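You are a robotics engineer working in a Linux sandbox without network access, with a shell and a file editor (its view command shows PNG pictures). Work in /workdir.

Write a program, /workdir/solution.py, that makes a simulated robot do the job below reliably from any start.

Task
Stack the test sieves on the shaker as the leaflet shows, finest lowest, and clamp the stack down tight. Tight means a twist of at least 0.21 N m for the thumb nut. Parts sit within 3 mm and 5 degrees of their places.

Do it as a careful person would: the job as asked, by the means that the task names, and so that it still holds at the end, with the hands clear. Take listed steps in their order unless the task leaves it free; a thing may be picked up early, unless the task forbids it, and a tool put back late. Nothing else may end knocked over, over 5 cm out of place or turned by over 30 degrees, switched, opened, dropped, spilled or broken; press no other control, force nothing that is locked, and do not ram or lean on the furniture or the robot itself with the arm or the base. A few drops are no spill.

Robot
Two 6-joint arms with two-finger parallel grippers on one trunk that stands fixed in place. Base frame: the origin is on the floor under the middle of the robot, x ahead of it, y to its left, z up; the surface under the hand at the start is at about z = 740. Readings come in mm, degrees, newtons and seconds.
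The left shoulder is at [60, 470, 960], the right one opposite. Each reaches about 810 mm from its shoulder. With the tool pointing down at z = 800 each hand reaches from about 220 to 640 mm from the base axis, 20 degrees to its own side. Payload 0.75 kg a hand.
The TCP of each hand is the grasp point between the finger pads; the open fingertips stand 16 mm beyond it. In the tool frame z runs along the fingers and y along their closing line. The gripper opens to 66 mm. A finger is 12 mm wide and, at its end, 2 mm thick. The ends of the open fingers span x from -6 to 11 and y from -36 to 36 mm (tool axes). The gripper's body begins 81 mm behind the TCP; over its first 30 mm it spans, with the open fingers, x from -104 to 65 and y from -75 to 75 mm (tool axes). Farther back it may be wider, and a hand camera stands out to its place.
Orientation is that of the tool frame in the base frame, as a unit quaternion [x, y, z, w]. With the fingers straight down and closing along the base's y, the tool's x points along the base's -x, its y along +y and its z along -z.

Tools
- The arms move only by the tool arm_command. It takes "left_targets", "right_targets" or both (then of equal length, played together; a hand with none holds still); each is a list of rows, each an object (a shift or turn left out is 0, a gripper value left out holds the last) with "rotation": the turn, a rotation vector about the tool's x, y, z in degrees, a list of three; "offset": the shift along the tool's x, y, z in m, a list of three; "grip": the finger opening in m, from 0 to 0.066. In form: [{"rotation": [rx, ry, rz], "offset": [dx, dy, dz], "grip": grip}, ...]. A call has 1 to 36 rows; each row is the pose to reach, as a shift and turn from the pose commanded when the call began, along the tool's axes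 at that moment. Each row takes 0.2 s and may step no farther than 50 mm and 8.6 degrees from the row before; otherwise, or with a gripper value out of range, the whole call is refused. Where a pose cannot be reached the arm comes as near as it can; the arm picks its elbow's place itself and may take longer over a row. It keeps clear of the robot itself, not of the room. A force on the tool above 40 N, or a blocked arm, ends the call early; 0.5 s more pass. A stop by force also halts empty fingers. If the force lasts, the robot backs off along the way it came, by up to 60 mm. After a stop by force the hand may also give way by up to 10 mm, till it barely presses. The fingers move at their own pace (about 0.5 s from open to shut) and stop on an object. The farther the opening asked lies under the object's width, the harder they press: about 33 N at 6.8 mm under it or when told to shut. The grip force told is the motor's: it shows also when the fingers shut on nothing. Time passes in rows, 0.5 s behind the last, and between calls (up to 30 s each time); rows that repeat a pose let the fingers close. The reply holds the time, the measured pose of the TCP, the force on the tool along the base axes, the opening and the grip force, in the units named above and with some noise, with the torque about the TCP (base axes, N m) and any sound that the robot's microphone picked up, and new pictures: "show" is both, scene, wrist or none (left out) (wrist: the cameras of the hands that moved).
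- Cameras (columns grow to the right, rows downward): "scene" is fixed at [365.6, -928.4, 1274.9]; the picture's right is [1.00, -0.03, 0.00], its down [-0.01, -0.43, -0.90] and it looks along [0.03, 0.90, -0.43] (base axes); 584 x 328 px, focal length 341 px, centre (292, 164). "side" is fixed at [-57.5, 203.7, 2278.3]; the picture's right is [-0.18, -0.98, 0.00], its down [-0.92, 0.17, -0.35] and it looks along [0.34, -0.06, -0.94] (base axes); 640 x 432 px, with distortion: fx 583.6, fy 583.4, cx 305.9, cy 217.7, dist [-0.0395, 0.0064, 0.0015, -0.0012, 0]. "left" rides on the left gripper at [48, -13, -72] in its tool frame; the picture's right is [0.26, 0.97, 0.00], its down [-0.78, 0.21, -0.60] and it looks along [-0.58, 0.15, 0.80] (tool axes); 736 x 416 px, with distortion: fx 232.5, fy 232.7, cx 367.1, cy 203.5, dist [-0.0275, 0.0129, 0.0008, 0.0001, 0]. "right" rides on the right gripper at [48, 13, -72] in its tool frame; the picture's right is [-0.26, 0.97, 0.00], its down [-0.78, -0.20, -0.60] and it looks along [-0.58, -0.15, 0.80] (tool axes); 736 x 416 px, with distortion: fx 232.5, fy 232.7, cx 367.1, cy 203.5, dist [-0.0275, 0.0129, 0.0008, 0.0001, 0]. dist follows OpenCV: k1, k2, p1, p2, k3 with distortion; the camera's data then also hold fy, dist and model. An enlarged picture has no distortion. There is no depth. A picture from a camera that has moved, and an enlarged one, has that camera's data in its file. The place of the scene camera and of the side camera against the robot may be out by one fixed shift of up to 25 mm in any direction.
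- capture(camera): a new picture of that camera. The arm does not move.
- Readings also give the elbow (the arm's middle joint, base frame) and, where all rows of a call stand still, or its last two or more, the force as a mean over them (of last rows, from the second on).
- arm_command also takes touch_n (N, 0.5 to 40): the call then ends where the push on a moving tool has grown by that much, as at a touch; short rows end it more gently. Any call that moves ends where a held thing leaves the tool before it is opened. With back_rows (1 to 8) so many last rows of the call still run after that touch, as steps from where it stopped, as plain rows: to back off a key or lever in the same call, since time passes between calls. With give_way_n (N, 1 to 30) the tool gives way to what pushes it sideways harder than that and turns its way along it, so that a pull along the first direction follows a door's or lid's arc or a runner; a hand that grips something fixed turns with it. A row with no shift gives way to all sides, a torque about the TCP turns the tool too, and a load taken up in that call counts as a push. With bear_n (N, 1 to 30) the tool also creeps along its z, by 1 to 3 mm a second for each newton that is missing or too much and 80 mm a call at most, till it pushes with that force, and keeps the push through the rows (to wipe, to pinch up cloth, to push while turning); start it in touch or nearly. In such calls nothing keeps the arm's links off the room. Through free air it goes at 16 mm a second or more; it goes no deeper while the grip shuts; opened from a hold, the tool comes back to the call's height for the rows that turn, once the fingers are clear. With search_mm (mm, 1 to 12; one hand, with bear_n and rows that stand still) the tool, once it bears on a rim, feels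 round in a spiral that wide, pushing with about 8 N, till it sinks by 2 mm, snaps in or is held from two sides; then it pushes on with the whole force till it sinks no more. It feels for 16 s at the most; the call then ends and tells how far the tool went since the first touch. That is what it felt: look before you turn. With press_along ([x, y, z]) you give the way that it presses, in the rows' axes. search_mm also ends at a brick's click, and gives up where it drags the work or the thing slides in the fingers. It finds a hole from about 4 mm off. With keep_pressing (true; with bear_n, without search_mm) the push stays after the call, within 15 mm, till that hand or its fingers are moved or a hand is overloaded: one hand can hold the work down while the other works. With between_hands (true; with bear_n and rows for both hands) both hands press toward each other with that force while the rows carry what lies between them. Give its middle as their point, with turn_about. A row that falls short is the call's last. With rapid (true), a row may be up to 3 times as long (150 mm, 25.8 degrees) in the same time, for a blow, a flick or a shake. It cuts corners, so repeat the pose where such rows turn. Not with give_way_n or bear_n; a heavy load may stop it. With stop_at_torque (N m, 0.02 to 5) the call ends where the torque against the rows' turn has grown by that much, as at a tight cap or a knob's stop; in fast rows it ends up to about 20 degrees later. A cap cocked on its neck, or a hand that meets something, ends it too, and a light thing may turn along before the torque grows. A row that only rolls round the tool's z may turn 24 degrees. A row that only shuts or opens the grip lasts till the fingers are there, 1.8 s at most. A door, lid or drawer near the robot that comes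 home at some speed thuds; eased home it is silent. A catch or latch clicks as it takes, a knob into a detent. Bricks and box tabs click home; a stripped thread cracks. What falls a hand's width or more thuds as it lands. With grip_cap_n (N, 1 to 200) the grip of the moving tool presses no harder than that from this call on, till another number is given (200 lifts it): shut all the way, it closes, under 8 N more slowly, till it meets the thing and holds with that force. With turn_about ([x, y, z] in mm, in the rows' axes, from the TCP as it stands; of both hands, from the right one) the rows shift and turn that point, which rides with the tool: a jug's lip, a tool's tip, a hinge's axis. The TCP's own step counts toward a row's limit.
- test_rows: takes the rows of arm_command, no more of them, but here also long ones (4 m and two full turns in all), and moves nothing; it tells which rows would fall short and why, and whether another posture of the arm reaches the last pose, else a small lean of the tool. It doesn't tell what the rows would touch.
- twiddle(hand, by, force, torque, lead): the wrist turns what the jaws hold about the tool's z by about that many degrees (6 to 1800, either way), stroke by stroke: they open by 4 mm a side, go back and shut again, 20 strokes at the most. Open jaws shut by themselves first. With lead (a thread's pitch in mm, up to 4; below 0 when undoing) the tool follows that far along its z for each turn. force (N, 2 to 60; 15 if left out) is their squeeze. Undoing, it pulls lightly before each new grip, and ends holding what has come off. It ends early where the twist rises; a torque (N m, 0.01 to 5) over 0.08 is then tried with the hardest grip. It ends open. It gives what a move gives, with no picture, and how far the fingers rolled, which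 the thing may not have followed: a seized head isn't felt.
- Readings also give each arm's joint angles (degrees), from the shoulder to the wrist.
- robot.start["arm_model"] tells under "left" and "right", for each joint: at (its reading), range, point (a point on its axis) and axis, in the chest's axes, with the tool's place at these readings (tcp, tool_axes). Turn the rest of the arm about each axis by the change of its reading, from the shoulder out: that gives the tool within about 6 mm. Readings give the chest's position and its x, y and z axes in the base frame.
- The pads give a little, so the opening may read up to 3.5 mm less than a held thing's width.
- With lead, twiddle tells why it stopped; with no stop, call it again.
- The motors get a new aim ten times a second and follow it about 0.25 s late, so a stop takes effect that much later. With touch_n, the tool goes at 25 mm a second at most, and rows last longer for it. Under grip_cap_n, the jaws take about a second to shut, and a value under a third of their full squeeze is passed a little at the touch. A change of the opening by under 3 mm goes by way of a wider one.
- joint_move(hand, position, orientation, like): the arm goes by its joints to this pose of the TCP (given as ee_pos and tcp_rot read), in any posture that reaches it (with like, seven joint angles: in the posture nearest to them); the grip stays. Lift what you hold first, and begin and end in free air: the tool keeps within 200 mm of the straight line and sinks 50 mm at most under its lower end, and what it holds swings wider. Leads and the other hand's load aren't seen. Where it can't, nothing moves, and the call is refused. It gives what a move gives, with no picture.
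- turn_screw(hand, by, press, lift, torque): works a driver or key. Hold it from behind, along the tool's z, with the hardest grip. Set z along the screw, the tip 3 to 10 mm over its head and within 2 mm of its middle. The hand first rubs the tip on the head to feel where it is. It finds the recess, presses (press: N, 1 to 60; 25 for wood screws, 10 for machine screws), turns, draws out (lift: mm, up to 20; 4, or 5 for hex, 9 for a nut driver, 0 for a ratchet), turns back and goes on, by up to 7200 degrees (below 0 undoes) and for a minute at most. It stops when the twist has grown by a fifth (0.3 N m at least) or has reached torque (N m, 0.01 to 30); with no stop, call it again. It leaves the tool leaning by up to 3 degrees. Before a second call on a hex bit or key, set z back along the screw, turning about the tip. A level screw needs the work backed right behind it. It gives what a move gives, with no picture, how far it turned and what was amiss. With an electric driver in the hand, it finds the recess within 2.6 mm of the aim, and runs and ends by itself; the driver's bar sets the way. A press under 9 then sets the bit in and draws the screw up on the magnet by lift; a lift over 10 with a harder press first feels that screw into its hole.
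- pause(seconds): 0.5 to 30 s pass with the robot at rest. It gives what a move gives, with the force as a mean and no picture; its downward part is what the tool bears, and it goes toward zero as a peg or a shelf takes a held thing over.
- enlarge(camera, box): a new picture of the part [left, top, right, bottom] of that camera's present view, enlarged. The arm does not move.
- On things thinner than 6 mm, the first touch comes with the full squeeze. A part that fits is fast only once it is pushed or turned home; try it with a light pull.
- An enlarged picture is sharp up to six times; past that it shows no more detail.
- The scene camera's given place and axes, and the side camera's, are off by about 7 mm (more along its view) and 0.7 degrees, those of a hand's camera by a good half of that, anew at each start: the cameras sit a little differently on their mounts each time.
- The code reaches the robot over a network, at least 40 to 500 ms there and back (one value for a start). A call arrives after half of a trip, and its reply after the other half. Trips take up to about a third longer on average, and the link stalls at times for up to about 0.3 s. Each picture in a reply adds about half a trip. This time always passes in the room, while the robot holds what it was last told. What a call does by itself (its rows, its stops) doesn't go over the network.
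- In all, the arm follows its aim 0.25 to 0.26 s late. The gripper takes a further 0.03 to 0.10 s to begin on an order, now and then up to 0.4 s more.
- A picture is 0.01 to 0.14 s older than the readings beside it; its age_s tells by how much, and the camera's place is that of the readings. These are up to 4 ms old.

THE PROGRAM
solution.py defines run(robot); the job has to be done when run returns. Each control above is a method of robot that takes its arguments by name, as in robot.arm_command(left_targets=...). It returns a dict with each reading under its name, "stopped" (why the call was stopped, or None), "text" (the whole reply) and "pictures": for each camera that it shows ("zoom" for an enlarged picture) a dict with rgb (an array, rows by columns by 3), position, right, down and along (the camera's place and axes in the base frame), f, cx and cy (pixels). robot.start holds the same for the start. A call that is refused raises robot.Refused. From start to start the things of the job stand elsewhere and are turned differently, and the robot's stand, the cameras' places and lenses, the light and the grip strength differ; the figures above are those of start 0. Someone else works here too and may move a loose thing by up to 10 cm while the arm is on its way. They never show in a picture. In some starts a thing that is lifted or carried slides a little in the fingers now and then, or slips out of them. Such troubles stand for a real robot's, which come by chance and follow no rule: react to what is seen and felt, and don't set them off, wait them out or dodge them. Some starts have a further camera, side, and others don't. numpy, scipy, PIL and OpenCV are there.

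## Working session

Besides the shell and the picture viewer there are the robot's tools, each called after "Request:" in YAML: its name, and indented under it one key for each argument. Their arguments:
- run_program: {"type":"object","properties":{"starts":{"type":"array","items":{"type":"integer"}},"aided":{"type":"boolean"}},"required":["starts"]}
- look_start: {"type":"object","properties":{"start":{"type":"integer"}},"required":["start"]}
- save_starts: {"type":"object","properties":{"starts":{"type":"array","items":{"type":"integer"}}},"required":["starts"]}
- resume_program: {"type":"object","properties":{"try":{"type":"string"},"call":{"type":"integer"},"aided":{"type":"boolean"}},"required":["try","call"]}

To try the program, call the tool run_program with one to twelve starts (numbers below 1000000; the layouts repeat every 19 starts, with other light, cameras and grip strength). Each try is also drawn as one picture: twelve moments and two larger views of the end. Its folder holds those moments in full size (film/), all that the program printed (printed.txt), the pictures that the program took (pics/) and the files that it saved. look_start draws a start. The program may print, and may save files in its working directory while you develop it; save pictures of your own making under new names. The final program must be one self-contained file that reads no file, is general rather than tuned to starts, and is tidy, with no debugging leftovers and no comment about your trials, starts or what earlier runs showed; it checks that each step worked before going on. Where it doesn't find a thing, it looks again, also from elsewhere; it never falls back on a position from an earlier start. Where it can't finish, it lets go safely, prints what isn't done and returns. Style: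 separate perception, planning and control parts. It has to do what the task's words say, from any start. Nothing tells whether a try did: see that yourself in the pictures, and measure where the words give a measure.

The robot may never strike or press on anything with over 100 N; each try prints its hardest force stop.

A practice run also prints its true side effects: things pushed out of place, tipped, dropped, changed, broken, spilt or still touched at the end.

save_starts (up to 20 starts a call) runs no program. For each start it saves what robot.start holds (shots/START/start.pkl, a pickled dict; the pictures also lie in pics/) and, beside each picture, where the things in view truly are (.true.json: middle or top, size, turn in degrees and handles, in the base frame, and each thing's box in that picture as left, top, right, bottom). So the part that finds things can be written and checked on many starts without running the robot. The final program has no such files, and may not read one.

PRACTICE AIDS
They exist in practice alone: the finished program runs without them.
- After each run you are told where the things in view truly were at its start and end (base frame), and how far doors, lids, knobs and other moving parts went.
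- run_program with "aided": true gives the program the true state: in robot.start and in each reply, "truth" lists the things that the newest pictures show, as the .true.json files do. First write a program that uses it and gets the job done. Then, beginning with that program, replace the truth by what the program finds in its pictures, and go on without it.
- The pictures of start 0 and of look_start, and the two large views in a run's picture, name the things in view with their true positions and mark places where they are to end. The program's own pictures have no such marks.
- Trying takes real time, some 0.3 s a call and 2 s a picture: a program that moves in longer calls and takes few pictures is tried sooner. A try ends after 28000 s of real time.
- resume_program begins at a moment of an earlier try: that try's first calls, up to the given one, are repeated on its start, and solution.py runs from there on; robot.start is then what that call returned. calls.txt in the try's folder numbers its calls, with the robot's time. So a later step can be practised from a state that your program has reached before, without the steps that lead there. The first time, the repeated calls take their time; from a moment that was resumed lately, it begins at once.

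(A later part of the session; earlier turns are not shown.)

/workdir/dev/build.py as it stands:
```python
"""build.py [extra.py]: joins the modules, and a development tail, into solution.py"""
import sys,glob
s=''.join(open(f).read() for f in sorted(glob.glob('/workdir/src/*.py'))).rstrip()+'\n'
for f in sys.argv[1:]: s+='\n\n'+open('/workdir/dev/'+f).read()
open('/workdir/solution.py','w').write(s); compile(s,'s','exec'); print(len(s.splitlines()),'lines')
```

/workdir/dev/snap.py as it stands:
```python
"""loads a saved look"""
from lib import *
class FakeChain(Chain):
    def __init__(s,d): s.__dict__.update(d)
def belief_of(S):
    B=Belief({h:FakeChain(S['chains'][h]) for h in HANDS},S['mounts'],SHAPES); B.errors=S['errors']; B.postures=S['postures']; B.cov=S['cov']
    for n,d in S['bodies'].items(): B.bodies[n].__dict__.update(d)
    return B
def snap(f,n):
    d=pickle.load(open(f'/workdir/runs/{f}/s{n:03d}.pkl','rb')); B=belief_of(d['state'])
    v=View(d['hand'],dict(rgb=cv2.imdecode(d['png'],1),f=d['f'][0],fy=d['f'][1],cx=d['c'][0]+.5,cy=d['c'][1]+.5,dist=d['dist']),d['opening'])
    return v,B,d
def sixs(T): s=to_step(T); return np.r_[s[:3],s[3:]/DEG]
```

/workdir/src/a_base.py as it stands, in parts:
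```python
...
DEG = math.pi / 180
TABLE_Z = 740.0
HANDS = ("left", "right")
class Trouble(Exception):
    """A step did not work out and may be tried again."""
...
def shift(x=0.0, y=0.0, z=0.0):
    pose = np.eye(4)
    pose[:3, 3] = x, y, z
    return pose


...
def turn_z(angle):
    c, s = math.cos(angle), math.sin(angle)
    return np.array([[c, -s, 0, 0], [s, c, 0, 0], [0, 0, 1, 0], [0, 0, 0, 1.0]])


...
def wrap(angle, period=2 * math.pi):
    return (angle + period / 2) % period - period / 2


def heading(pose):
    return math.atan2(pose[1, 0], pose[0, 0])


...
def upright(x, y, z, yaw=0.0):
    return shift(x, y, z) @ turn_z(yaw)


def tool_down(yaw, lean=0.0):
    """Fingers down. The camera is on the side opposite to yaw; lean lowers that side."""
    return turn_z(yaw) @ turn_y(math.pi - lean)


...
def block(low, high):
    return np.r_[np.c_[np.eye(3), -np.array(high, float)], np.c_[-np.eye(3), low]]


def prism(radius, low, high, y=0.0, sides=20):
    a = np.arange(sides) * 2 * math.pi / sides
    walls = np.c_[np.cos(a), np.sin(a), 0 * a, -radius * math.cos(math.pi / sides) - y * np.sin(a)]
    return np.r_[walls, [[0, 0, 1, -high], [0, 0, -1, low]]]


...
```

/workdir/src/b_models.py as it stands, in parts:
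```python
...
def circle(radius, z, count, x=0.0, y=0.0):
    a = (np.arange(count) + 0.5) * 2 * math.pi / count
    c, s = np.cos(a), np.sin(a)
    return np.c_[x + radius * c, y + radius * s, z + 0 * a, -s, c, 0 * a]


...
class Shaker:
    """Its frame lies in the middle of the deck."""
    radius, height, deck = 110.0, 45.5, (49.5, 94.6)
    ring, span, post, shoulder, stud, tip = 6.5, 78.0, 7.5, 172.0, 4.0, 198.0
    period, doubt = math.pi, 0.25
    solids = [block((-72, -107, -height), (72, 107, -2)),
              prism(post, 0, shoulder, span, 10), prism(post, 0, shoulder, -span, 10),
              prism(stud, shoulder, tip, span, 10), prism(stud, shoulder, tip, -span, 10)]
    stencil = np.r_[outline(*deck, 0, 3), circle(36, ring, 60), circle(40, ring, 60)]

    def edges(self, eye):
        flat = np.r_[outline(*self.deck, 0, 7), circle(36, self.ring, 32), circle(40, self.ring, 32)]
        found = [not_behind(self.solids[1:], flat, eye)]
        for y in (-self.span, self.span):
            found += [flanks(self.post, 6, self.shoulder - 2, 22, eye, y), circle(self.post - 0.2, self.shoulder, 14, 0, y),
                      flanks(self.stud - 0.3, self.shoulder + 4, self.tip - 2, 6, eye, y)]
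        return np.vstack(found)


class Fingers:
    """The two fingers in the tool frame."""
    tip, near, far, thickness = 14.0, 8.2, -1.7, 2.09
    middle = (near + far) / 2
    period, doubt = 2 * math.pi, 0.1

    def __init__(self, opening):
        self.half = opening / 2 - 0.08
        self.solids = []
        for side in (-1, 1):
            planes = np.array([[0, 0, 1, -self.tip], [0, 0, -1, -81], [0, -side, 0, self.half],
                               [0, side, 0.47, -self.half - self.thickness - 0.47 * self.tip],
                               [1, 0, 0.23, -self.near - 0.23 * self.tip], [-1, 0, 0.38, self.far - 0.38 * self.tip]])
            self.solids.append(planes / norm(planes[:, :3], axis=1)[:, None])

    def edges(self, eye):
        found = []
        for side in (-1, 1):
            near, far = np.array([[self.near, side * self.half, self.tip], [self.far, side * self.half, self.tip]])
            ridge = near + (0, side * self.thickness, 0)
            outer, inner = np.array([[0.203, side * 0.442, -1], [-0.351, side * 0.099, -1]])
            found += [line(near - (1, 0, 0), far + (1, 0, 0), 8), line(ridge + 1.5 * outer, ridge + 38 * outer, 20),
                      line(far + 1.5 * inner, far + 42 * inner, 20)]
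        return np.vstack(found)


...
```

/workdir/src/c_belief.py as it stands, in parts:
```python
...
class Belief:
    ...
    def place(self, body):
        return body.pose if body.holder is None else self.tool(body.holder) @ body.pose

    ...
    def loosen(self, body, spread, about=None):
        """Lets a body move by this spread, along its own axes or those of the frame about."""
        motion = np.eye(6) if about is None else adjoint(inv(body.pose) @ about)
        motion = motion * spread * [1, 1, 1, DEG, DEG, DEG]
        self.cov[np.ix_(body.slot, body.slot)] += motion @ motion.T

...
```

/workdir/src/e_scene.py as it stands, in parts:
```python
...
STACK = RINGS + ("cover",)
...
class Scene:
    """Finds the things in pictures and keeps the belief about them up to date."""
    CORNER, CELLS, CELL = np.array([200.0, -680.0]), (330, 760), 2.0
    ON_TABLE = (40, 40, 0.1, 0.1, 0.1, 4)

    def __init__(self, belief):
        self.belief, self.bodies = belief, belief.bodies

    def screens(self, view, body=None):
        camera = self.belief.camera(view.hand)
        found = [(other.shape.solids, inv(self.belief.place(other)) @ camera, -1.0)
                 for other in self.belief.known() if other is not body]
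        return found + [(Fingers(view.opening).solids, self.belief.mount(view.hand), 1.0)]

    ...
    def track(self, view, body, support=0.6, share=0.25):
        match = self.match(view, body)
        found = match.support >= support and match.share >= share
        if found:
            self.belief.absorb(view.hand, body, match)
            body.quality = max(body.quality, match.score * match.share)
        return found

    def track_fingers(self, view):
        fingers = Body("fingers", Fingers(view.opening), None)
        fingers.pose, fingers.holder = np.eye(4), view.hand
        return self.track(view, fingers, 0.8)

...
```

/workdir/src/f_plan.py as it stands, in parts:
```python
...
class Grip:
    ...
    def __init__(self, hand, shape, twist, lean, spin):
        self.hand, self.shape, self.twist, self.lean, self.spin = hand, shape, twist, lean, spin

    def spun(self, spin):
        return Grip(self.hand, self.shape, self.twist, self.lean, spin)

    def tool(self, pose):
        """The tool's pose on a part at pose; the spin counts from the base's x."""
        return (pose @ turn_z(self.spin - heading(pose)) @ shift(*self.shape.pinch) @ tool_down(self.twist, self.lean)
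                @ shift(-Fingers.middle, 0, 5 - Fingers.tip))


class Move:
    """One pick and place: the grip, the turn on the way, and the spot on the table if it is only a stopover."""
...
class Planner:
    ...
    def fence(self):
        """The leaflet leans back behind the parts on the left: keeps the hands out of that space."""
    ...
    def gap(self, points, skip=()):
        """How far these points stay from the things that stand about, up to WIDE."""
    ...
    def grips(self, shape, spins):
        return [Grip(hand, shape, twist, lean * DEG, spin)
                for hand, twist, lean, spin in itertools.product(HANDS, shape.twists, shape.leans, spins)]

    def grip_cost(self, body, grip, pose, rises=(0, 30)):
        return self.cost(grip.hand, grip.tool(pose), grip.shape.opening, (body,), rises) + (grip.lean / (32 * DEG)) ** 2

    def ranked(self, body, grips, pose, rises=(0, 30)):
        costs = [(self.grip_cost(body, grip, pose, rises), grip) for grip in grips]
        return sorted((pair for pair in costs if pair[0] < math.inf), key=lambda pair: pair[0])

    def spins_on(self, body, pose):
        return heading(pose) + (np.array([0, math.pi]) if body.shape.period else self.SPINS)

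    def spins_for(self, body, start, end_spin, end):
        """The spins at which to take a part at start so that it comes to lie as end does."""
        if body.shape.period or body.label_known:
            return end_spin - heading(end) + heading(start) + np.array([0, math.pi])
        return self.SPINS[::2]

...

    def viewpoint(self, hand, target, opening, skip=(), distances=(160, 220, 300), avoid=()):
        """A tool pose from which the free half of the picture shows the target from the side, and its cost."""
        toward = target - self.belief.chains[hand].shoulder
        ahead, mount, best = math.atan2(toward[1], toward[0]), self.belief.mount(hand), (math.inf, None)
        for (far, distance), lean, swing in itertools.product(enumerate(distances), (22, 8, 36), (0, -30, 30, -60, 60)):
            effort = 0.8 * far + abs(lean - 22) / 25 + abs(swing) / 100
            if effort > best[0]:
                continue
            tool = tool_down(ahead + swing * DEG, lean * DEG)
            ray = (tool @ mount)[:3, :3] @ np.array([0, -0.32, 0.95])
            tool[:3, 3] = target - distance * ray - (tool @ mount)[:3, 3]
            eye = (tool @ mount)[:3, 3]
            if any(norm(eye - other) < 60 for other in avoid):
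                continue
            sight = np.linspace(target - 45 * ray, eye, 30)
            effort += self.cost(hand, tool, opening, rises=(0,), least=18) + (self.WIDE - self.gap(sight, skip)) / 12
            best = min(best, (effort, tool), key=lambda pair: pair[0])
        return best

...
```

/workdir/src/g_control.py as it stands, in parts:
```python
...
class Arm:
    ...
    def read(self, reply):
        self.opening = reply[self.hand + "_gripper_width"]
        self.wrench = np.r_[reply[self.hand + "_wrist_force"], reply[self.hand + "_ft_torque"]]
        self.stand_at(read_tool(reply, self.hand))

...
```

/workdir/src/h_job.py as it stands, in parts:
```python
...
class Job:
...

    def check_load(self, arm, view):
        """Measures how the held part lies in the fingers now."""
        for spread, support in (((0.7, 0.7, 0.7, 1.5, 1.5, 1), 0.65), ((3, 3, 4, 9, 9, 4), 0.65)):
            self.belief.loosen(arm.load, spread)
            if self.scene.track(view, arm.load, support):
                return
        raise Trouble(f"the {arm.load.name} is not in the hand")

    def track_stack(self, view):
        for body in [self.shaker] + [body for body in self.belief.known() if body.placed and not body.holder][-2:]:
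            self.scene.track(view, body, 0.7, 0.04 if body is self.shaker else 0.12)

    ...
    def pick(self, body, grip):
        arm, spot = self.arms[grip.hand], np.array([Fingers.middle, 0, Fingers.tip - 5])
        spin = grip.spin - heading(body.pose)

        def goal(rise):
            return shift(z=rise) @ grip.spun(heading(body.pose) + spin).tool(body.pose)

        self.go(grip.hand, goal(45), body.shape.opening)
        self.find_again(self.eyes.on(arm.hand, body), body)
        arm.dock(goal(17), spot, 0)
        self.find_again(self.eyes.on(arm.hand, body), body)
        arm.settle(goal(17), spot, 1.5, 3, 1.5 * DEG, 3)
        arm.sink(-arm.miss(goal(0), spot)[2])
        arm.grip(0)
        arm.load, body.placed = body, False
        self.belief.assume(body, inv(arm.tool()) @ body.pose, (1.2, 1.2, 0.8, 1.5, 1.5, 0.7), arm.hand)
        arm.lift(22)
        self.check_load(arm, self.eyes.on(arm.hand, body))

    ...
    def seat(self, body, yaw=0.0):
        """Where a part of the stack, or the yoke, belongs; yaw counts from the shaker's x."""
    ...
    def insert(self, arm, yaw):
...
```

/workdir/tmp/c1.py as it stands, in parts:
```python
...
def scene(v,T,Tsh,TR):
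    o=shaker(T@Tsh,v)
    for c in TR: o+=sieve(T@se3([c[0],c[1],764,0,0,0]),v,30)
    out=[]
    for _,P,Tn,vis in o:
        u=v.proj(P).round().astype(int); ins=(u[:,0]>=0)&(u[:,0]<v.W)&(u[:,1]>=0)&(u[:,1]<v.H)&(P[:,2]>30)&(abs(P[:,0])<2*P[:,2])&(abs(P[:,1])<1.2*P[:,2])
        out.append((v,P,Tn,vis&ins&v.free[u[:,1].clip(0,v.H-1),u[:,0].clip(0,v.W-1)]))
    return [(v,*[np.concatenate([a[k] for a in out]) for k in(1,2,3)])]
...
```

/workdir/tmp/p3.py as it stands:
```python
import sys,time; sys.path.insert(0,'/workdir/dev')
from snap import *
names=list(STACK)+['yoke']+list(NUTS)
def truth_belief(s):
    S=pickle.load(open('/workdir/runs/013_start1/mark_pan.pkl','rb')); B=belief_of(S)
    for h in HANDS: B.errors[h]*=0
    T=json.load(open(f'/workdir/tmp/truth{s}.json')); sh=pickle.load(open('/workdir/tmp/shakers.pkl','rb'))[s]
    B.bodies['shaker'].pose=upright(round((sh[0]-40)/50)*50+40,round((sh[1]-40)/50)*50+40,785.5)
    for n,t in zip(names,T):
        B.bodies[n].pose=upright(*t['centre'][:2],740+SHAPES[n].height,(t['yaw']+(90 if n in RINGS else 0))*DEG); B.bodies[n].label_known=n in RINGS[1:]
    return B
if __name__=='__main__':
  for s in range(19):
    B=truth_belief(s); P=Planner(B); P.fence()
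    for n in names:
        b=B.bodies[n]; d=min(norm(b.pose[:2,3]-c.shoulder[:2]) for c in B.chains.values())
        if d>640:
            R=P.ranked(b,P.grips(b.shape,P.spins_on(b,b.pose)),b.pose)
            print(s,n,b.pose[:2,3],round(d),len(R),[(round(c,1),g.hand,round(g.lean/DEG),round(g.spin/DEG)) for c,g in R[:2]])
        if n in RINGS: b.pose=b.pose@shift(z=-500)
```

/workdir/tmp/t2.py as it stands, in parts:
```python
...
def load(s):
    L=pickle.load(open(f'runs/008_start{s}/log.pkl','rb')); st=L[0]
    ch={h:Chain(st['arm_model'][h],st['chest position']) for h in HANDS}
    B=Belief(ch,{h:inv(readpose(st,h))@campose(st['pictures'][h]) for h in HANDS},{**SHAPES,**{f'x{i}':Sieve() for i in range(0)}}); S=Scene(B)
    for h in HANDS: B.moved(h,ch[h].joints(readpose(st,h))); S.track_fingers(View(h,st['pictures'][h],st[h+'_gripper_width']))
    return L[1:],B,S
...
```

Request:
run_program:
  starts: [29,30,31,32,33,34]

```text
start 29: the program ran to its end; ended at 8 s after 6 calls; force stops 0; side effects: none; picture: runs/020_start29/film.png
truly, at the start (base frame, mm): catch pan middle [644.0, 410.0, 752.0], turned 136.0 degrees; test sieve middle [450.0, -28.0, 752.0], turned 115.0 degrees; test sieve middle [409.0, 328.0, 752.0], turned -160.0 degrees; test sieve middle [702.0, -300.0, 752.0], turned 156.0 degrees; test sieve middle [523.0, 417.0, 752.0], turned -179.0 degrees; test sieve middle [421.0, -162.0, 752.0], turned -101.0 degrees; test sieve middle [480.0, 529.0, 752.0], turned -164.0 degrees; test sieve middle [607.0, -106.0, 752.0], turned -157.0 degrees; sieve cover middle [635.0, 579.0, 753.0], turned 161.0 degrees; clamp yoke middle [519.0, -386.0, 747.0], turned -23.0 degrees; thumb nut middle [480.0, 171.0,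 749.0], turned -104.0 degrees; thumb nut middle [437.0, 110.0, 749.0], turned 9.0 degrees
truly, at the end (base frame, mm): catch pan middle [644.0, 410.0, 752.0], turned 136.0 degrees; test sieve middle [450.0, -28.0, 752.0], turned 115.0 degrees; test sieve middle [409.0, 328.0, 752.0], turned -160.0 degrees; test sieve middle [702.0, -300.0, 752.0], turned 156.0 degrees; test sieve middle [523.0, 417.0, 752.0], turned -179.0 degrees; test sieve middle [421.0, -162.0, 752.0], turned -101.0 degrees; test sieve middle [480.0, 529.0, 752.0], turned -164.0 degrees; test sieve middle [607.0, -106.0, 752.0], turned -157.0 degrees; sieve cover middle [635.0, 579.0, 753.0], turned 161.0 degrees; clamp yoke middle [519.0, -386.0, 747.0], turned -23.0 degrees; thumb nut middle [480.0, 171.0, 749.0], turned -104.0 degrees; thumb nut middle [437.0, 110.0, 749.0], turned 9.0 degrees

start 30: the program ran to its end; ended at 9 s after 6 calls; force stops 0; side effects: none; picture: runs/020_start30/film.png
truly, at the start (base frame, mm): catch pan middle [441.0, 242.0, 752.0], turned 120.0 degrees; test sieve middle [335.0, 20.0, 752.0], turned 120.0 degrees; test sieve middle [316.0, 144.0, 752.0], turned -70.0 degrees; test sieve middle [591.0, -203.0, 752.0], turned -89.0 degrees; test sieve middle [567.0, 234.0, 752.0], turned -133.0 degrees; test sieve middle [471.0, -446.0, 752.0], turned 137.0 degrees; test sieve middle [336.0, 383.0, 752.0], turned 161.0 degrees; test sieve middle [338.0, -166.0, 752.0], turned 126.0 degrees; sieve cover middle [462.0, 436.0, 753.0], turned 137.0 degrees; clamp yoke middle [412.0, -351.0, 747.0], turned 7.0 degrees; thumb nut middle [644.0, 54.0, 749.0], turned -15.0 degrees; thumb nut middle [545.0, -114.0, 749.0], turned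 131.0 degrees
truly, at the end (base frame, mm): catch pan middle [441.0, 242.0, 752.0], turned 120.0 degrees; test sieve middle [335.0, 20.0, 752.0], turned 120.0 degrees; test sieve middle [316.0, 144.0, 752.0], turned -70.0 degrees; test sieve middle [591.0, -203.0, 752.0], turned -89.0 degrees; test sieve middle [567.0, 234.0, 752.0], turned -133.0 degrees; test sieve middle [471.0, -446.0, 752.0], turned 137.0 degrees; test sieve middle [336.0, 383.0, 752.0], turned 161.0 degrees; test sieve middle [338.0, -166.0, 752.0], turned 126.0 degrees; sieve cover middle [462.0, 436.0, 753.0], turned 137.0 degrees; clamp yoke middle [412.0, -351.0, 747.0], turned 7.0 degrees; thumb nut middle [644.0, 54.0, 749.0], turned -15.0 degrees; thumb nut middle [545.0, -114.0, 749.0], turned 131.0 degrees; sieve leaflet middle [814.0, 339.0, 873.0], turned -103.0 degrees

start 31: the program ran to its end; ended at 11 s after 6 calls; force stops 0; side effects: none; picture: runs/020_start31/film.png
truly, at the start (base frame, mm): catch pan middle [474.0, 327.0, 752.0], turned 108.0 degrees; test sieve middle [436.0, -224.0, 752.0], turned -72.0 degrees; test sieve middle [330.0, 105.0, 752.0], turned 155.0 degrees; test sieve middle [666.0, -180.0, 752.0], turned -46.0 degrees; test sieve middle [485.0, 206.0, 752.0], turned 44.0 degrees; test sieve middle [322.0, -303.0, 752.0], turned -12.0 degrees; test sieve middle [353.0, 386.0, 752.0], turned 78.0 degrees; test sieve middle [536.0, -105.0, 752.0], turned 73.0 degrees; sieve cover middle [449.0, 504.0, 753.0], turned 156.0 degrees; clamp yoke middle [465.0, -448.0, 747.0], turned 125.0 degrees; thumb nut middle [594.0, 59.0, 749.0], turned -164.0 degrees; thumb nut middle [406.0, -129.0, 749.0], turned 145.0 degrees
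truly, at the end (base frame, mm): catch pan middle [474.0, 327.0, 752.0], turned 108.0 degrees; test sieve middle [436.0, -224.0, 752.0], turned -72.0 degrees; test sieve middle [330.0, 105.0, 752.0], turned 155.0 degrees; test sieve middle [666.0, -180.0, 752.0], turned -46.0 degrees; test sieve middle [485.0, 206.0, 752.0], turned 44.0 degrees; test sieve middle [322.0, -303.0, 752.0], turned -12.0 degrees; test sieve middle [353.0, 386.0, 752.0], turned 78.0 degrees; test sieve middle [536.0, -105.0, 752.0], turned 73.0 degrees; sieve cover middle [449.0, 504.0, 753.0], turned 156.0 degrees; clamp yoke middle [465.0, -448.0, 747.0], turned 125.0 degrees; thumb nut middle [594.0, 59.0, 749.0], turned -164.0 degrees; thumb nut middle [406.0, -129.0, 749.0], turned 145.0 degrees; sieve leaflet middle [762.0, 246.0, 873.0], turned -95.0 degrees

start 32: the program ran to its end; ended at 9 s after 6 calls; force stops 0; side effects: none; picture: runs/020_start32/film.png
truly, at the start (base frame, mm): catch pan middle [552.0, 404.0, 752.0], turned 80.0 degrees; test sieve middle [420.0, -133.0, 752.0], turned -69.0 degrees; test sieve middle [381.0, 109.0, 752.0], turned -68.0 degrees; test sieve middle [626.0, -301.0, 752.0], turned 4.0 degrees; test sieve middle [626.0, 210.0, 752.0], turned 103.0 degrees; test sieve middle [465.0, -261.0, 752.0], turned -82.0 degrees; test sieve middle [354.0, 283.0, 752.0], turned 7.0 degrees; test sieve middle [720.0, -169.0, 752.0], turned -128.0 degrees; sieve cover middle [416.0, 455.0, 753.0], turned 93.0 degrees; clamp yoke middle [391.0, -442.0, 747.0], turned -97.0 degrees; thumb nut middle [527.0, 292.0, 749.0], turned 180.0 degrees; thumb nut middle [362.0, -47.0, 749.0], turned -100.0 degrees
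truly, at the end (base frame, mm): catch pan middle [552.0, 404.0, 752.0], turned 80.0 degrees; test sieve middle [420.0, -133.0, 752.0], turned -69.0 degrees; test sieve middle [381.0, 109.0, 752.0], turned -68.0 degrees; test sieve middle [626.0, -301.0, 752.0], turned 4.0 degrees; test sieve middle [626.0, 210.0, 752.0], turned 103.0 degrees; test sieve middle [465.0, -261.0, 752.0], turned -82.0 degrees; test sieve middle [354.0, 283.0, 752.0], turned 7.0 degrees; test sieve middle [720.0, -169.0, 752.0], turned -128.0 degrees; sieve cover middle [416.0, 455.0, 753.0], turned 93.0 degrees; clamp yoke middle [391.0, -442.0, 747.0], turned -97.0 degrees; thumb nut middle [527.0, 292.0, 749.0], turned 180.0 degrees; thumb nut middle [362.0, -47.0, 749.0], turned -100.0 degrees; sieve leaflet middle [862.0, 241.0, 873.0], turned -77.0 degrees

start 33: the program ran to its end; ended at 8 s after 6 calls; force stops 0; side effects: none; picture: runs/020_start33/film.png
truly, at the start (base frame, mm): catch pan middle [480.0, 534.0, 752.0], turned 91.0 degrees; test sieve middle [444.0, -18.0, 752.0], turned -98.0 degrees; test sieve middle [375.0, 203.0, 752.0], turned 171.0 degrees; test sieve middle [614.0, -85.0, 752.0], turned -81.0 degrees; test sieve middle [602.0, 431.0, 752.0], turned -158.0 degrees; test sieve middle [486.0, -149.0, 752.0], turned 125.0 degrees; test sieve middle [368.0, 539.0, 752.0], turned 21.0 degrees; test sieve middle [678.0, 84.0, 752.0], turned -11.0 degrees; sieve cover middle [596.0, 640.0, 753.0], turned 30.0 degrees; clamp yoke middle [464.0, -265.0, 747.0], turned 13.0 degrees; thumb nut middle [408.0, 90.0, 749.0], turned 112.0 degrees; thumb nut middle [443.0, 347.0, 749.0], turned -160.0 degrees
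truly, at the end (base frame, mm): catch pan middle [480.0, 534.0, 752.0], turned 91.0 degrees; test sieve middle [444.0, -18.0, 752.0], turned -98.0 degrees; test sieve middle [375.0, 203.0, 752.0], turned 171.0 degrees; test sieve middle [614.0, -85.0, 752.0], turned -81.0 degrees; test sieve middle [602.0, 431.0, 752.0], turned -158.0 degrees; test sieve middle [486.0, -149.0, 752.0], turned 125.0 degrees; test sieve middle [368.0, 539.0, 752.0], turned 21.0 degrees; test sieve middle [678.0, 84.0, 752.0], turned -11.0 degrees; sieve cover middle [596.0, 640.0, 753.0], turned 30.0 degrees; clamp yoke middle [464.0, -265.0, 747.0], turned 13.0 degrees; thumb nut middle [408.0, 90.0, 749.0], turned 112.0 degrees; thumb nut middle [443.0, 347.0, 749.0], turned -160.0 degrees; sieve leaflet middle [850.0, 421.0, 873.0], turned -101.0 degrees

start 34: the program ran to its end; ended at 8 s after 6 calls; force stops 0; side effects: none; picture: runs/020_start34/film.png
truly, at the start (base frame, mm): catch pan middle [599.0, 447.0, 752.0], turned -92.0 degrees; test sieve middle [382.0, 156.0, 752.0], turned 10.0 degrees; test sieve middle [391.0, 22.0, 752.0], turned -29.0 degrees; test sieve middle [458.0, -104.0, 752.0], turned -110.0 degrees; test sieve middle [666.0, 270.0, 752.0], turned -115.0 degrees; test sieve middle [387.0, -219.0, 752.0], turned 165.0 degrees; test sieve middle [449.0, 394.0, 752.0], turned -96.0 degrees; test sieve middle [644.0, -53.0, 752.0], turned 82.0 degrees; sieve cover middle [432.0, 520.0, 753.0], turned 168.0 degrees; clamp yoke middle [558.0, -303.0, 747.0], turned -179.0 degrees; thumb nut middle [351.0, 279.0, 749.0], turned -171.0 degrees; thumb nut middle [531.0, 289.0, 749.0], turned 177.0 degrees
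truly, at the end (base frame, mm): catch pan middle [599.0, 447.0, 752.0], turned -92.0 degrees; test sieve middle [382.0, 156.0, 752.0], turned 10.0 degrees; test sieve middle [391.0, 22.0, 752.0], turned -29.0 degrees; test sieve middle [458.0, -104.0, 752.0], turned -110.0 degrees; test sieve middle [666.0, 270.0, 752.0], turned -115.0 degrees; test sieve middle [387.0, -219.0, 752.0], turned 165.0 degrees; test sieve middle [449.0, 394.0, 752.0], turned -96.0 degrees; test sieve middle [644.0, -53.0, 752.0], turned 82.0 degrees; sieve cover middle [432.0, 520.0, 753.0], turned 168.0 degrees; clamp yoke middle [558.0, -303.0, 747.0], turned -179.0 degrees; thumb nut middle [351.0, 279.0, 749.0], turned -171.0 degrees; thumb nut middle [531.0, 289.0, 749.0], turned 177.0 degrees; sieve leaflet middle [864.0, 304.0, 873.0], turned -81.0 degrees
```

```bash
cd /workdir; python - <<'E'
import cv2,numpy as np
L=[cv2.resize(cv2.imread(f'runs/020_start{s}/o002.jpg'),(736,416)) for s in range(29,35)]
cv2.imwrite('tmp/a.png',np.vstack([np.hstack(L[i:i+2]) for i in range(0,6,2)]))
E
```

```text
(no output)
```

View /workdir/tmp/a.png

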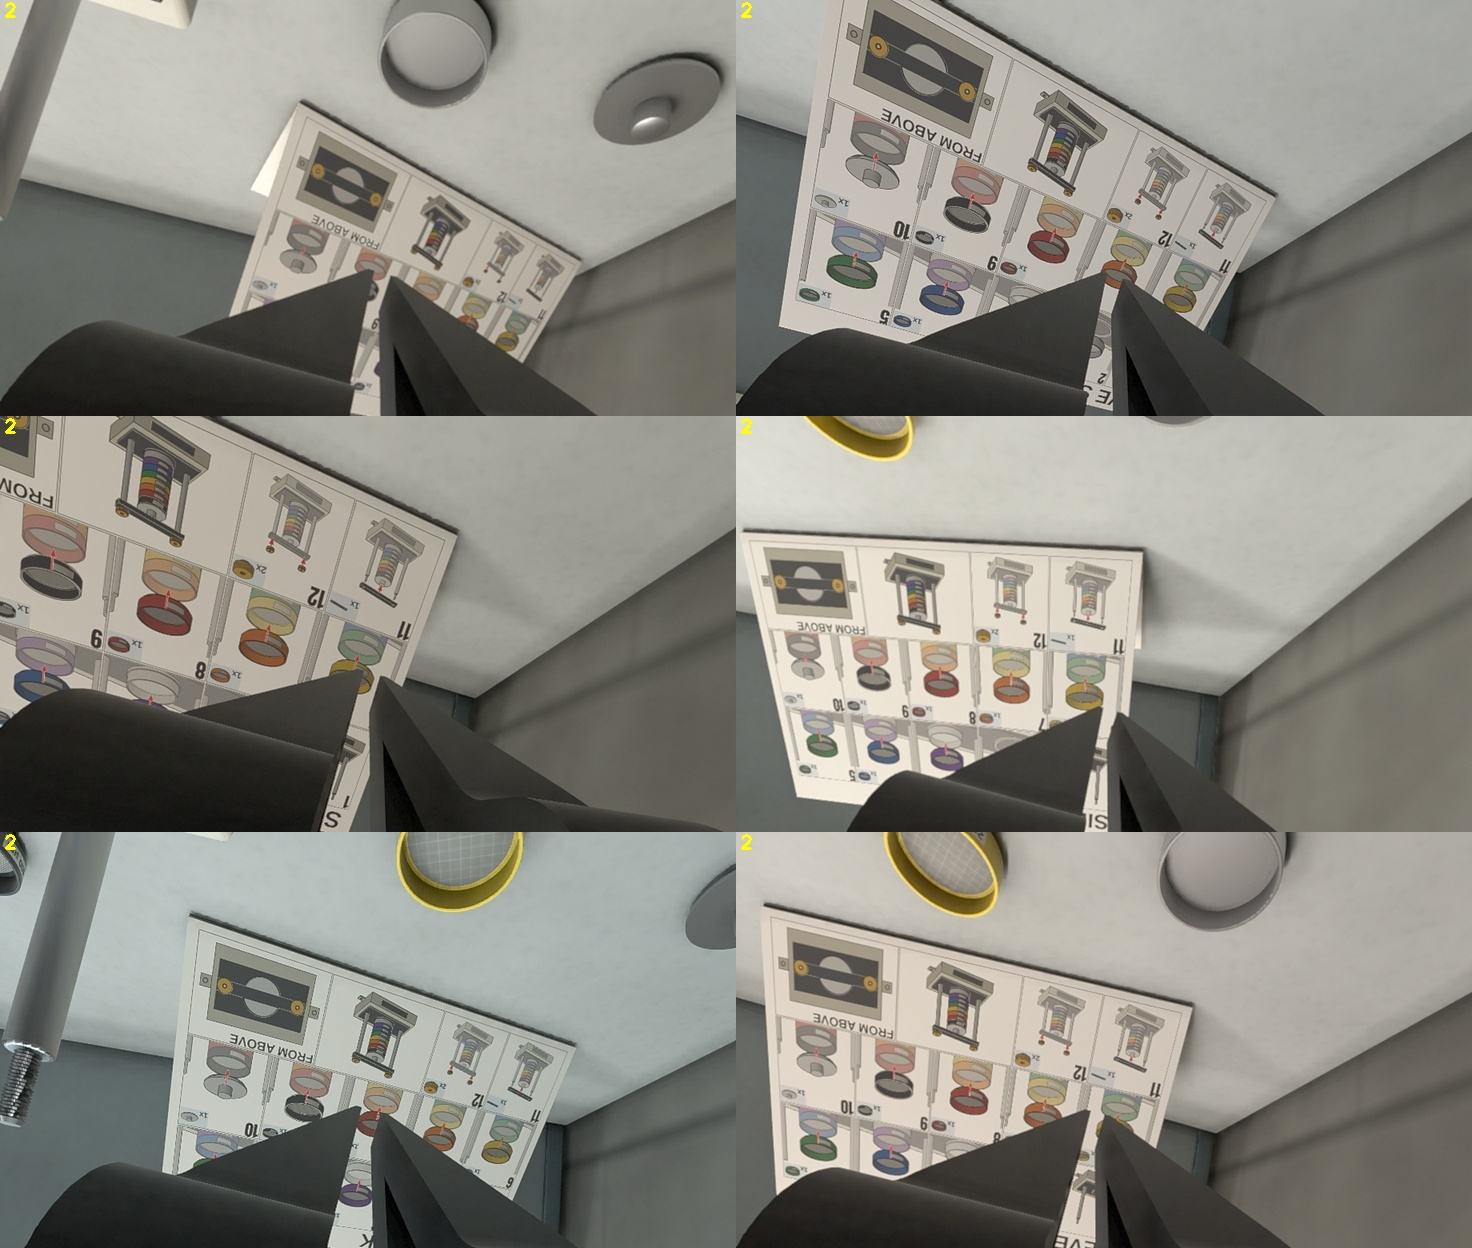

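```bash
cd /workdir; python - <<'E'
p='/workdir/src/f_plan.py'; s=open(p).read()
a=s.index('    def spins_for(self'); b=s.index('    def viewpoint(self')
new='''    def spins_for(self, body, end_spin, end):
        """The spins at which to take a part so that it comes to lie as end does."""
        if body.shape.period or body.label_known:
            return end_spin - heading(end) + heading(body.pose) + np.array([0, math.pi])
        return self.SPINS

    def spots(self, body, effort):
        """Free places on the table round the shaker, with their crowding; effort says which come first."""
        x, y = self.bodies["shaker"].pose[:2, 3]
        radius = min(body.shape.radius, 60)
        disc = np.vstack([circle(r, TABLE_Z + 6, 16)[:, :3] for r in (radius, radius / 2, 1)])
        places = np.array(list(itertools.product(np.arange(-185, 70, 17) + x, np.arange(-340, 400, 17) + y)))
        gaps = np.array([self.gap(disc + (*place, 0), (body,)) for place in places])
        order = 2.5 * (self.WIDE - gaps) + [effort(place) for place in places]
        order[gaps < 11] = math.inf
        while order.min() < math.inf:
            best = order.argmin()
            yield upright(*places[best], TABLE_Z + body.shape.height), ((self.WIDE - gaps[best]) / 15) ** 2
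            order[norm(places - places[best], axis=1) < 40] = math.inf

    def resting_place(self, hand, body):
        """A free place on the table, near by, where the hand can put down what it holds."""
        now = self.belief.place(body)
        for spot, _ in self.spots(body, lambda place: norm(place - now[:2, 3])):
            for turn in sorted(wrap(self.SPINS[::2]), key=abs):
                pose = spot @ turn_z(heading(now) + turn)
                if self.cost(hand, pose @ inv(body.pose), body.shape.opening) < 4:
                    return pose
        raise Trouble(f"no free place to put the {body.name} down")

    def move(self, body, seat, endings):
        """The next move toward the seat, where endings are the grips that work there, with their costs."""
        best, costs = Move(math.inf, None, 0), {}
        for cost, ending in endings:
            for spin in self.spins_for(body, ending.spin, seat) if cost < best.cost else ():
                total = cost + self.kept_cost(costs, body, ending.spun(spin), body.pose)
                if total < best.cost:
                    best = Move(total, ending.spun(spin), ending.spin - spin)
        if endings and best.cost > endings[0][0] + 5:
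            best = min(best, self.stopover(body, seat, endings), key=lambda move: move.cost)
        if not best.grip:
            raise Trouble(f"no way to bring the {body.name} to its place")
        return best

    def kept_cost(self, costs, body, grip, pose):
        key = grip.style, round(grip.spin / DEG) % 360
        if key not in costs:
            costs[key] = self.grip_cost(body, grip, pose)
        return costs[key]

    def lies(self, body, grips, pose, spot):
        """The cheapest move between pose and spot for each way that the part may lie at the spot."""
        best, costs = {}, {}
        for (cost, grip), spin in itertools.product(grips, self.SPINS):
            lie = round((heading(pose) + spin - grip.spin) / DEG) % 180 if body.shape.period or body.label_known else 0
            cost += self.kept_cost(costs, body, grip.spun(spin), spot)
            if cost < (best[lie].cost if lie in best else math.inf):
                best[lie] = Move(cost, grip, spin - grip.spin, spot)
        return best

    def stopover(self, body, seat, endings):
        """A move to a place on the table from which the part can be taken to its seat."""
        def varied(grips):
            styles = list(dict.fromkeys(grip.style for _, grip in grips))
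            styles = [style for hand in HANDS for style in [style for style in styles if style[0] == hand][:5]]
            return [pair for pair in grips if pair[1].style in styles]

        best = Move(math.inf, None, 0)
        picks = varied(self.ranked(body, self.grips(body.shape, self.spins_on(body, body.pose)), body.pose))
        if not picks:
            return best
        shoulders = [self.belief.chains[grips[0][1].hand].shoulder[:2] for grips in (picks, endings)]
        spots = self.spots(body, lambda place: max(480, *(norm(place - shoulder) for shoulder in shoulders)))
        for tried, (spot, crowding) in enumerate(itertools.islice(spots, 30)):
            if best.grip and tried > 4:
                break
            onward = self.lies(body, varied(endings), seat, spot)
            for lie, move in self.lies(body, picks if onward else [], body.pose, spot).items():
                move.cost += 1.5 + crowding + (onward[lie].cost if lie in onward else math.inf)
                best = min(best, move, key=lambda move: move.cost)
        return best

'''
s=s[:a]+new+s[b:]
s=s.replace('''        self.hand, self.shape, self.twist, self.lean, self.spin = hand, shape, twist, lean, spin
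''','''        self.hand, self.shape, self.twist, self.lean, self.spin = hand, shape, twist, lean, spin
        self.style = hand, twist, lean
''')
open(p,'w').write(s)
p='/workdir/src/b_models.py'; s=open(p).read()
s=s.replace('''prism(stud, shoulder, tip, span, 10), prism(stud, shoulder, tip, -span, 10)]''','''prism(stud, shoulder, tip, span, 10), prism(stud, shoulder, tip, -span, 10),
              block((-12, -135, -height), (12, 135, -37))]''')
open(p,'w').write(s)
E
cat > tmp/p7.py <<'E'
import sys,time; sys.path.insert(0,'/workdir/tmp')
from p3 import *
lab=int(sys.argv[1])
class J(Job):
    def __init__(s,B): s.belief=B; s.bodies=B.bodies; s.shaker=B.bodies['shaker']
for s in map(int,sys.argv[2:]):
    B=truth_belief(s); P=Planner(B); P.fence(); j=J(B); out=[]; t=time.time()
    for n in STACK+('yoke',):
        b=B.bodies[n]; b.label_known&=bool(lab); seat=j.seat(b,90*DEG if n=='yoke' else 0)
        E=P.ranked(b,P.grips(b.shape,P.spins_on(b,seat)),seat,(0,b.shape.entry+16)); txt=n[:3]
        for k in range(3):
            try: m=P.move(b,seat,E)
            except Trouble: txt+=' FAIL(%d,%d)'%tuple(b.pose[:2,3]); break
            txt+=' %s%d:%.0f'%(m.grip.hand[0],round(m.grip.lean/DEG),m.cost)
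            if m.spot is None: break
            b.pose=m.spot@turn_z(heading(b.pose)+m.turn)
        b.pose=seat; b.placed=True; out.append(txt)
    print(s,B.bodies['shaker'].pose[:2,3],'%.0fs'%(time.time()-t),' | '.join(out),flush=True)
E
export OMP_NUM_THREADS=1; (python tmp/p7.py 1 $(seq 0 18) > tmp/o1 2>&1 &  python tmp/p7.py 0 $(seq 0 18) > tmp/o0 2>&1; wait); cat tmp/o1; echo; cat tmp/o0
```

```text
0 [490.  90.] 9s pan l0:1 | pur r42:7 | blu l0:1 | gre r42:6 | yel l0:1 | ora r42:5 | red l0:1 | bla l0:1 | cov l8:1 | yok r0:3 l24:2
1 [490.  40.] 12s pan l-10:2 | pur r28:4 | blu l-10:2 | gre r-35:5 | yel l-10:2 | ora r-35:4 | red l-10:1 | bla r-35:7 l14:1 | cov l16:2 | yok r0:4 l30:3
2 [490. 190.] 14s pan l0:1 | pur l0:2 | blu l0:1 | gre r14:3 l0:1 | yel l0:1 | ora l21:3 | red l0:1 | bla l14:2 | cov l8:1 | yok r0:2 l0:1
3 [490.  40.] 10s pan l-10:2 | pur r28:4 | blu l-10:2 | gre r42:8 l-10:1 | yel l14:2 | ora r-35:4 | red l-10:1 | bla r35:4 | cov l16:2 | yok r0:5 l35:4
4 [490.  40.] 6s pan l-10:2 | pur l-10:2 | blu l-10:2 | gre l14:3 | yel l14:2 | ora r-35:4 | red l-10:1 | bla r28:4 | cov l16:2 | yok r-46:5
5 [490. 140.] 19s pan l0:1 | pur l0:2 | blu l0:1 | gre r0:3 l0:1 | yel l0:1 | ora r0:2 l0:1 | red l0:1 | bla r42:8 l0:1 | cov l0:1 | yok r8:3 l8:1
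6 [490.  40.] 8s pan l-10:2 | pur r28:4 | blu l-10:2 | gre r35:5 | yel l7:1 | ora r-35:4 | red l-10:1 | bla r-35:6 | cov l16:2 | yok r8:5 l30:3
7 [490.  90.] 11s pan l0:1 | pur l0:2 | blu l0:1 | gre r42:6 | yel l0:1 | ora r42:5 | red l0:1 | bla r35:6 l0:1 | cov l8:1 | yok r0:3 l24:2
8 [490.  40.] 5s pan l-10:2 | pur r35:6 | blu l-10:2 | gre r28:4 | yel l0:1 | ora r-35:4 | red l14:1 | bla r28:3 | cov l16:2 | yok r-46:5
9 [490.  90.] 13s pan l0:1 | pur r42:6 | blu l0:1 | gre r42:6 | yel l0:1 | ora r14:3 l0:1 | red l0:1 | bla r28:5 l0:1 | cov l8:1 | yok r0:3 l24:2
10 [590. 140.] 10s pan l-10:3 | pur l28:5 | blu l-10:2 | gre r28:6 l-10:2 | yel l14:1 | ora r7:3 l14:2 | red l14:2 | bla r28:6 l21:2 | cov l24:2 | yok r0:7 l-46:5
11 [490.  40.] 6s pan l-10:2 | pur l7:2 | blu l-10:2 | gre r28:4 | yel l0:1 | ora r-35:4 | red l-10:1 | bla r28:3 | cov l16:2 | yok r-46:6
12 [490.  40.] 10s pan l-10:2 | pur r28:5 | blu l-10:2 | gre r-35:6 | yel l0:1 | ora r-35:4 | red l-10:1 | bla r14:3 l14:1 | cov l16:2 | yok r-46:5
13 [540.  40.] 16s pan l28:3 | pur r0:6 l35:4 | blu l28:3 | gre r14:5 l21:3 | yel l21:3 | ora r7:4 l21:2 | red l21:2 | bla r-45:11 l28:3 | cov l30:3 | yok r16:8 l-46:5
14 [540. 190.] 12s pan l0:1 | pur l-10:3 | blu l0:1 | gre r28:6 l0:1 | yel l0:1 | ora r0:2 l0:1 | red l0:1 | bla FAIL(678,84) | cov l8:1 | yok r0:3 l16:1
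15 [540.  90.] 15s pan l-10:2 | pur l-10:2 | blu l-10:2 | gre r0:3 l-10:1 | yel l21:3 | ora r0:3 l-10:1 | red l14:1 | bla r42:9 l14:1 | cov l24:2 | yok r0:5 l-32:3
16 [490.  40.] 11s pan l-10:2 | pur r28:4 | blu l-10:2 | gre r-35:5 | yel l7:1 | ora r-35:4 | red l-10:1 | bla r-35:6 l14:1 | cov l16:2 | yok r0:4 l30:3
17 [540.  90.] 11s pan l-10:2 | pur l35:6 | blu l-10:2 | gre r21:4 l-10:1 | yel l14:2 | ora r0:3 l-10:1 | red l14:1 | bla FAIL(667,-60) | cov l24:2 | yok r0:5 l-32:3
18 [540.  40.] 8s pan l28:3 | pur r35:6 | blu l28:3 | gre r35:5 | yel l21:2 | ora r42:5 | red l-20:2 | bla r0:4 l28:3 | cov l30:3 | yok r8:7 l-46:5

0 [490.  90.] 9s pan l0:1 | pur r42:6 | blu l0:1 | gre r42:6 | yel l0:1 | ora r42:5 | red l0:1 | bla l0:1 | cov l8:1 | yok r0:3 l24:2
1 [490.  40.] 10s pan l-10:2 | pur r28:4 | blu l-10:2 | gre r28:4 | yel l7:1 | ora r-35:4 | red l-10:1 | bla r35:5 | cov l16:2 | yok r0:4 l30:3
2 [490. 190.] 15s pan l0:1 | pur l0:2 | blu l0:1 | gre r14:3 l0:1 | yel l0:1 | ora l21:3 | red l0:1 | bla l14:2 | cov l8:1 | yok r0:2 l0:1
3 [490.  40.] 9s pan l-10:2 | pur r28:4 | blu l-10:2 | gre r42:6 | yel l14:2 | ora r-35:4 | red l-10:1 | bla r28:3 | cov l16:2 | yok r0:5 l35:4
4 [490.  40.] 6s pan l-10:2 | pur l-10:2 | blu l-10:2 | gre l21:2 | yel l7:1 | ora r-35:4 | red l-10:1 | bla r35:4 | cov l16:2 | yok r-46:5
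5 [490. 140.] 15s pan l0:1 | pur l0:2 | blu l0:1 | gre r0:3 l0:1 | yel l0:1 | ora l-35:5 | red l0:1 | bla r42:8 l0:1 | cov l0:1 | yok r8:3 l8:1
6 [490.  40.] 9s pan l-10:2 | pur r28:4 | blu l-10:2 | gre r28:4 | yel l7:1 | ora r-35:4 | red l-10:1 | bla r35:5 | cov l16:2 | yok r8:5 l30:3
7 [490.  90.] 11s pan l0:1 | pur l0:2 | blu l0:1 | gre r42:6 | yel l0:1 | ora r42:5 | red l0:1 | bla r35:6 l0:1 | cov l8:1 | yok r0:3 l24:2
8 [490.  40.] 6s pan l-10:2 | pur r28:4 | blu l-10:2 | gre r28:4 | yel l0:1 | ora r-35:4 | red l-10:1 | bla r28:3 | cov l16:2 | yok r-46:5
9 [490.  90.] 10s pan l0:1 | pur l28:4 | blu l0:1 | gre r42:6 | yel l0:1 | ora r42:5 | red l0:1 | bla r28:5 l0:1 | cov l8:1 | yok r0:3 l24:2
10 [590. 140.] 11s pan l-10:3 | pur l28:3 | blu l-10:2 | gre r28:6 l14:2 | yel l14:1 | ora r7:3 l14:2 | red l14:2 | bla r28:6 l21:2 | cov l24:2 | yok r0:7 l-46:5
11 [490.  40.] 7s pan l-10:2 | pur l-10:2 | blu l-10:2 | gre r28:4 | yel l7:1 | ora r-35:4 | red l-10:1 | bla r28:3 | cov l16:2 | yok r-46:6
12 [490.  40.] 7s pan l-10:2 | pur r28:4 | blu l-10:2 | gre r35:5 | yel l0:1 | ora r-35:4 | red l-10:1 | bla r28:3 | cov l16:2 | yok r-46:5
13 [540.  40.] 8s pan l28:3 | pur r35:6 | blu l28:3 | gre r35:5 | yel l21:3 | ora r42:5 | red l21:2 | bla r48:8 | cov l30:3 | yok r16:8 l-46:5
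14 [540. 190.] 12s pan l0:1 | pur l-10:3 | blu l0:1 | gre r28:6 l0:1 | yel l0:1 | ora r0:2 l0:1 | red l0:1 | bla FAIL(678,84) | cov l8:1 | yok r0:3 l16:1
15 [540.  90.] 12s pan l-10:2 | pur l-10:2 | blu l-10:2 | gre l35:6 | yel l21:2 | ora r0:3 l-10:1 | red l14:1 | bla r42:9 l14:1 | cov l24:2 | yok r0:5 l-32:3
16 [490.  40.] 9s pan l-10:2 | pur r28:4 | blu l-10:2 | gre r28:4 | yel l0:1 | ora r-35:4 | red l-10:1 | bla r35:4 | cov l16:2 | yok r0:4 l30:3
17 [540.  90.] 12s pan l-10:2 | pur l35:6 | blu l-10:2 | gre r21:4 l-10:1 | yel l-10:1 | ora r0:3 l-10:1 | red l14:1 | bla FAIL(667,-60) | cov l24:2 | yok r0:5 l-32:3
18 [540.  40.] 6s pan l28:3 | pur l35:4 | blu l28:3 | gre r35:5 | yel l21:2 | ora r42:5 | red l21:2 | bla r42:5 | cov l30:3 | yok r8:7 l-46:5
```

```bash
cd /workdir; python - <<'E'
p='/workdir/src/h_job.py'; s=open(p).read()
a=s.index('    def check_load(self'); b=s.index('    def track_stack(self')
s=s[:a]+'''    def check_load(self, arm, view):
        if not self.scene.track_load(view, arm.load):
            raise Trouble(f"the {arm.load.name} is not in the hand")

'''+s[b:]
s=s.replace("self.arms[grip.hand], np.array([Fingers.middle, 0, Fingers.tip - 5])","self.arms[grip.hand], Fingers.pinch[:3, 3]")
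open(p,'w').write(s)
p='/workdir/src/b_models.py'; s=open(p).read()
s=s.replace('''    middle = (near + far) / 2
''','''    pinch = shift((near + far) / 2, 0, tip - 5)
''')
open(p,'w').write(s)
p='/workdir/src/f_plan.py'; s=open(p).read()
s=s.replace('''        return (pose @ turn_z(self.spin - heading(pose)) @ shift(*self.shape.pinch) @ tool_down(self.twist, self.lean)
                @ shift(-Fingers.middle, 0, 5 - Fingers.tip))''','''        return (pose @ turn_z(self.spin - heading(pose)) @ shift(*self.shape.pinch)
                @ tool_down(self.twist, self.lean) @ inv(Fingers.pinch))''')
open(p,'w').write(s)
p='/workdir/src/e_scene.py'; s=open(p).read()
s=s.replace('''    def track_fingers(self''','''    def track_load(self, view, body):
        """Tracks a held part, which lies about as before or has slid in the fingers."""
        before, fits = self.belief.cov.copy(), []
        for spread, handicap in ((self.STEADY, 0), (self.SLID, 0.02)):
            self.belief.cov = before.copy()
            self.belief.loosen(body, spread, Fingers.pinch)
            match = self.match(view, body)
            fits.append((match.score - handicap, self.belief.cov))
        self.belief.cov = max(fits, key=lambda fit: fit[0])[1]
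        return self.track(view, body, 0.65)

    def track_fingers(self''')
s=s.replace('''    ON_TABLE = (40, 40, 0.1, 0.1, 0.1, 4)
''','''    ON_TABLE = (40, 40, 0.1, 0.1, 0.1, 4)
    STEADY, SLID = (0.5, 0.3, 0.5, 0.7, 1.2, 0.7), (3, 0.6, 3.5, 3, 12, 4)
''')
open(p,'w').write(s)
E
grep -n "Fingers.middle" src/*.py dev/spy.py; python dev/build.py spy.py
```

```text
1644 lines
```

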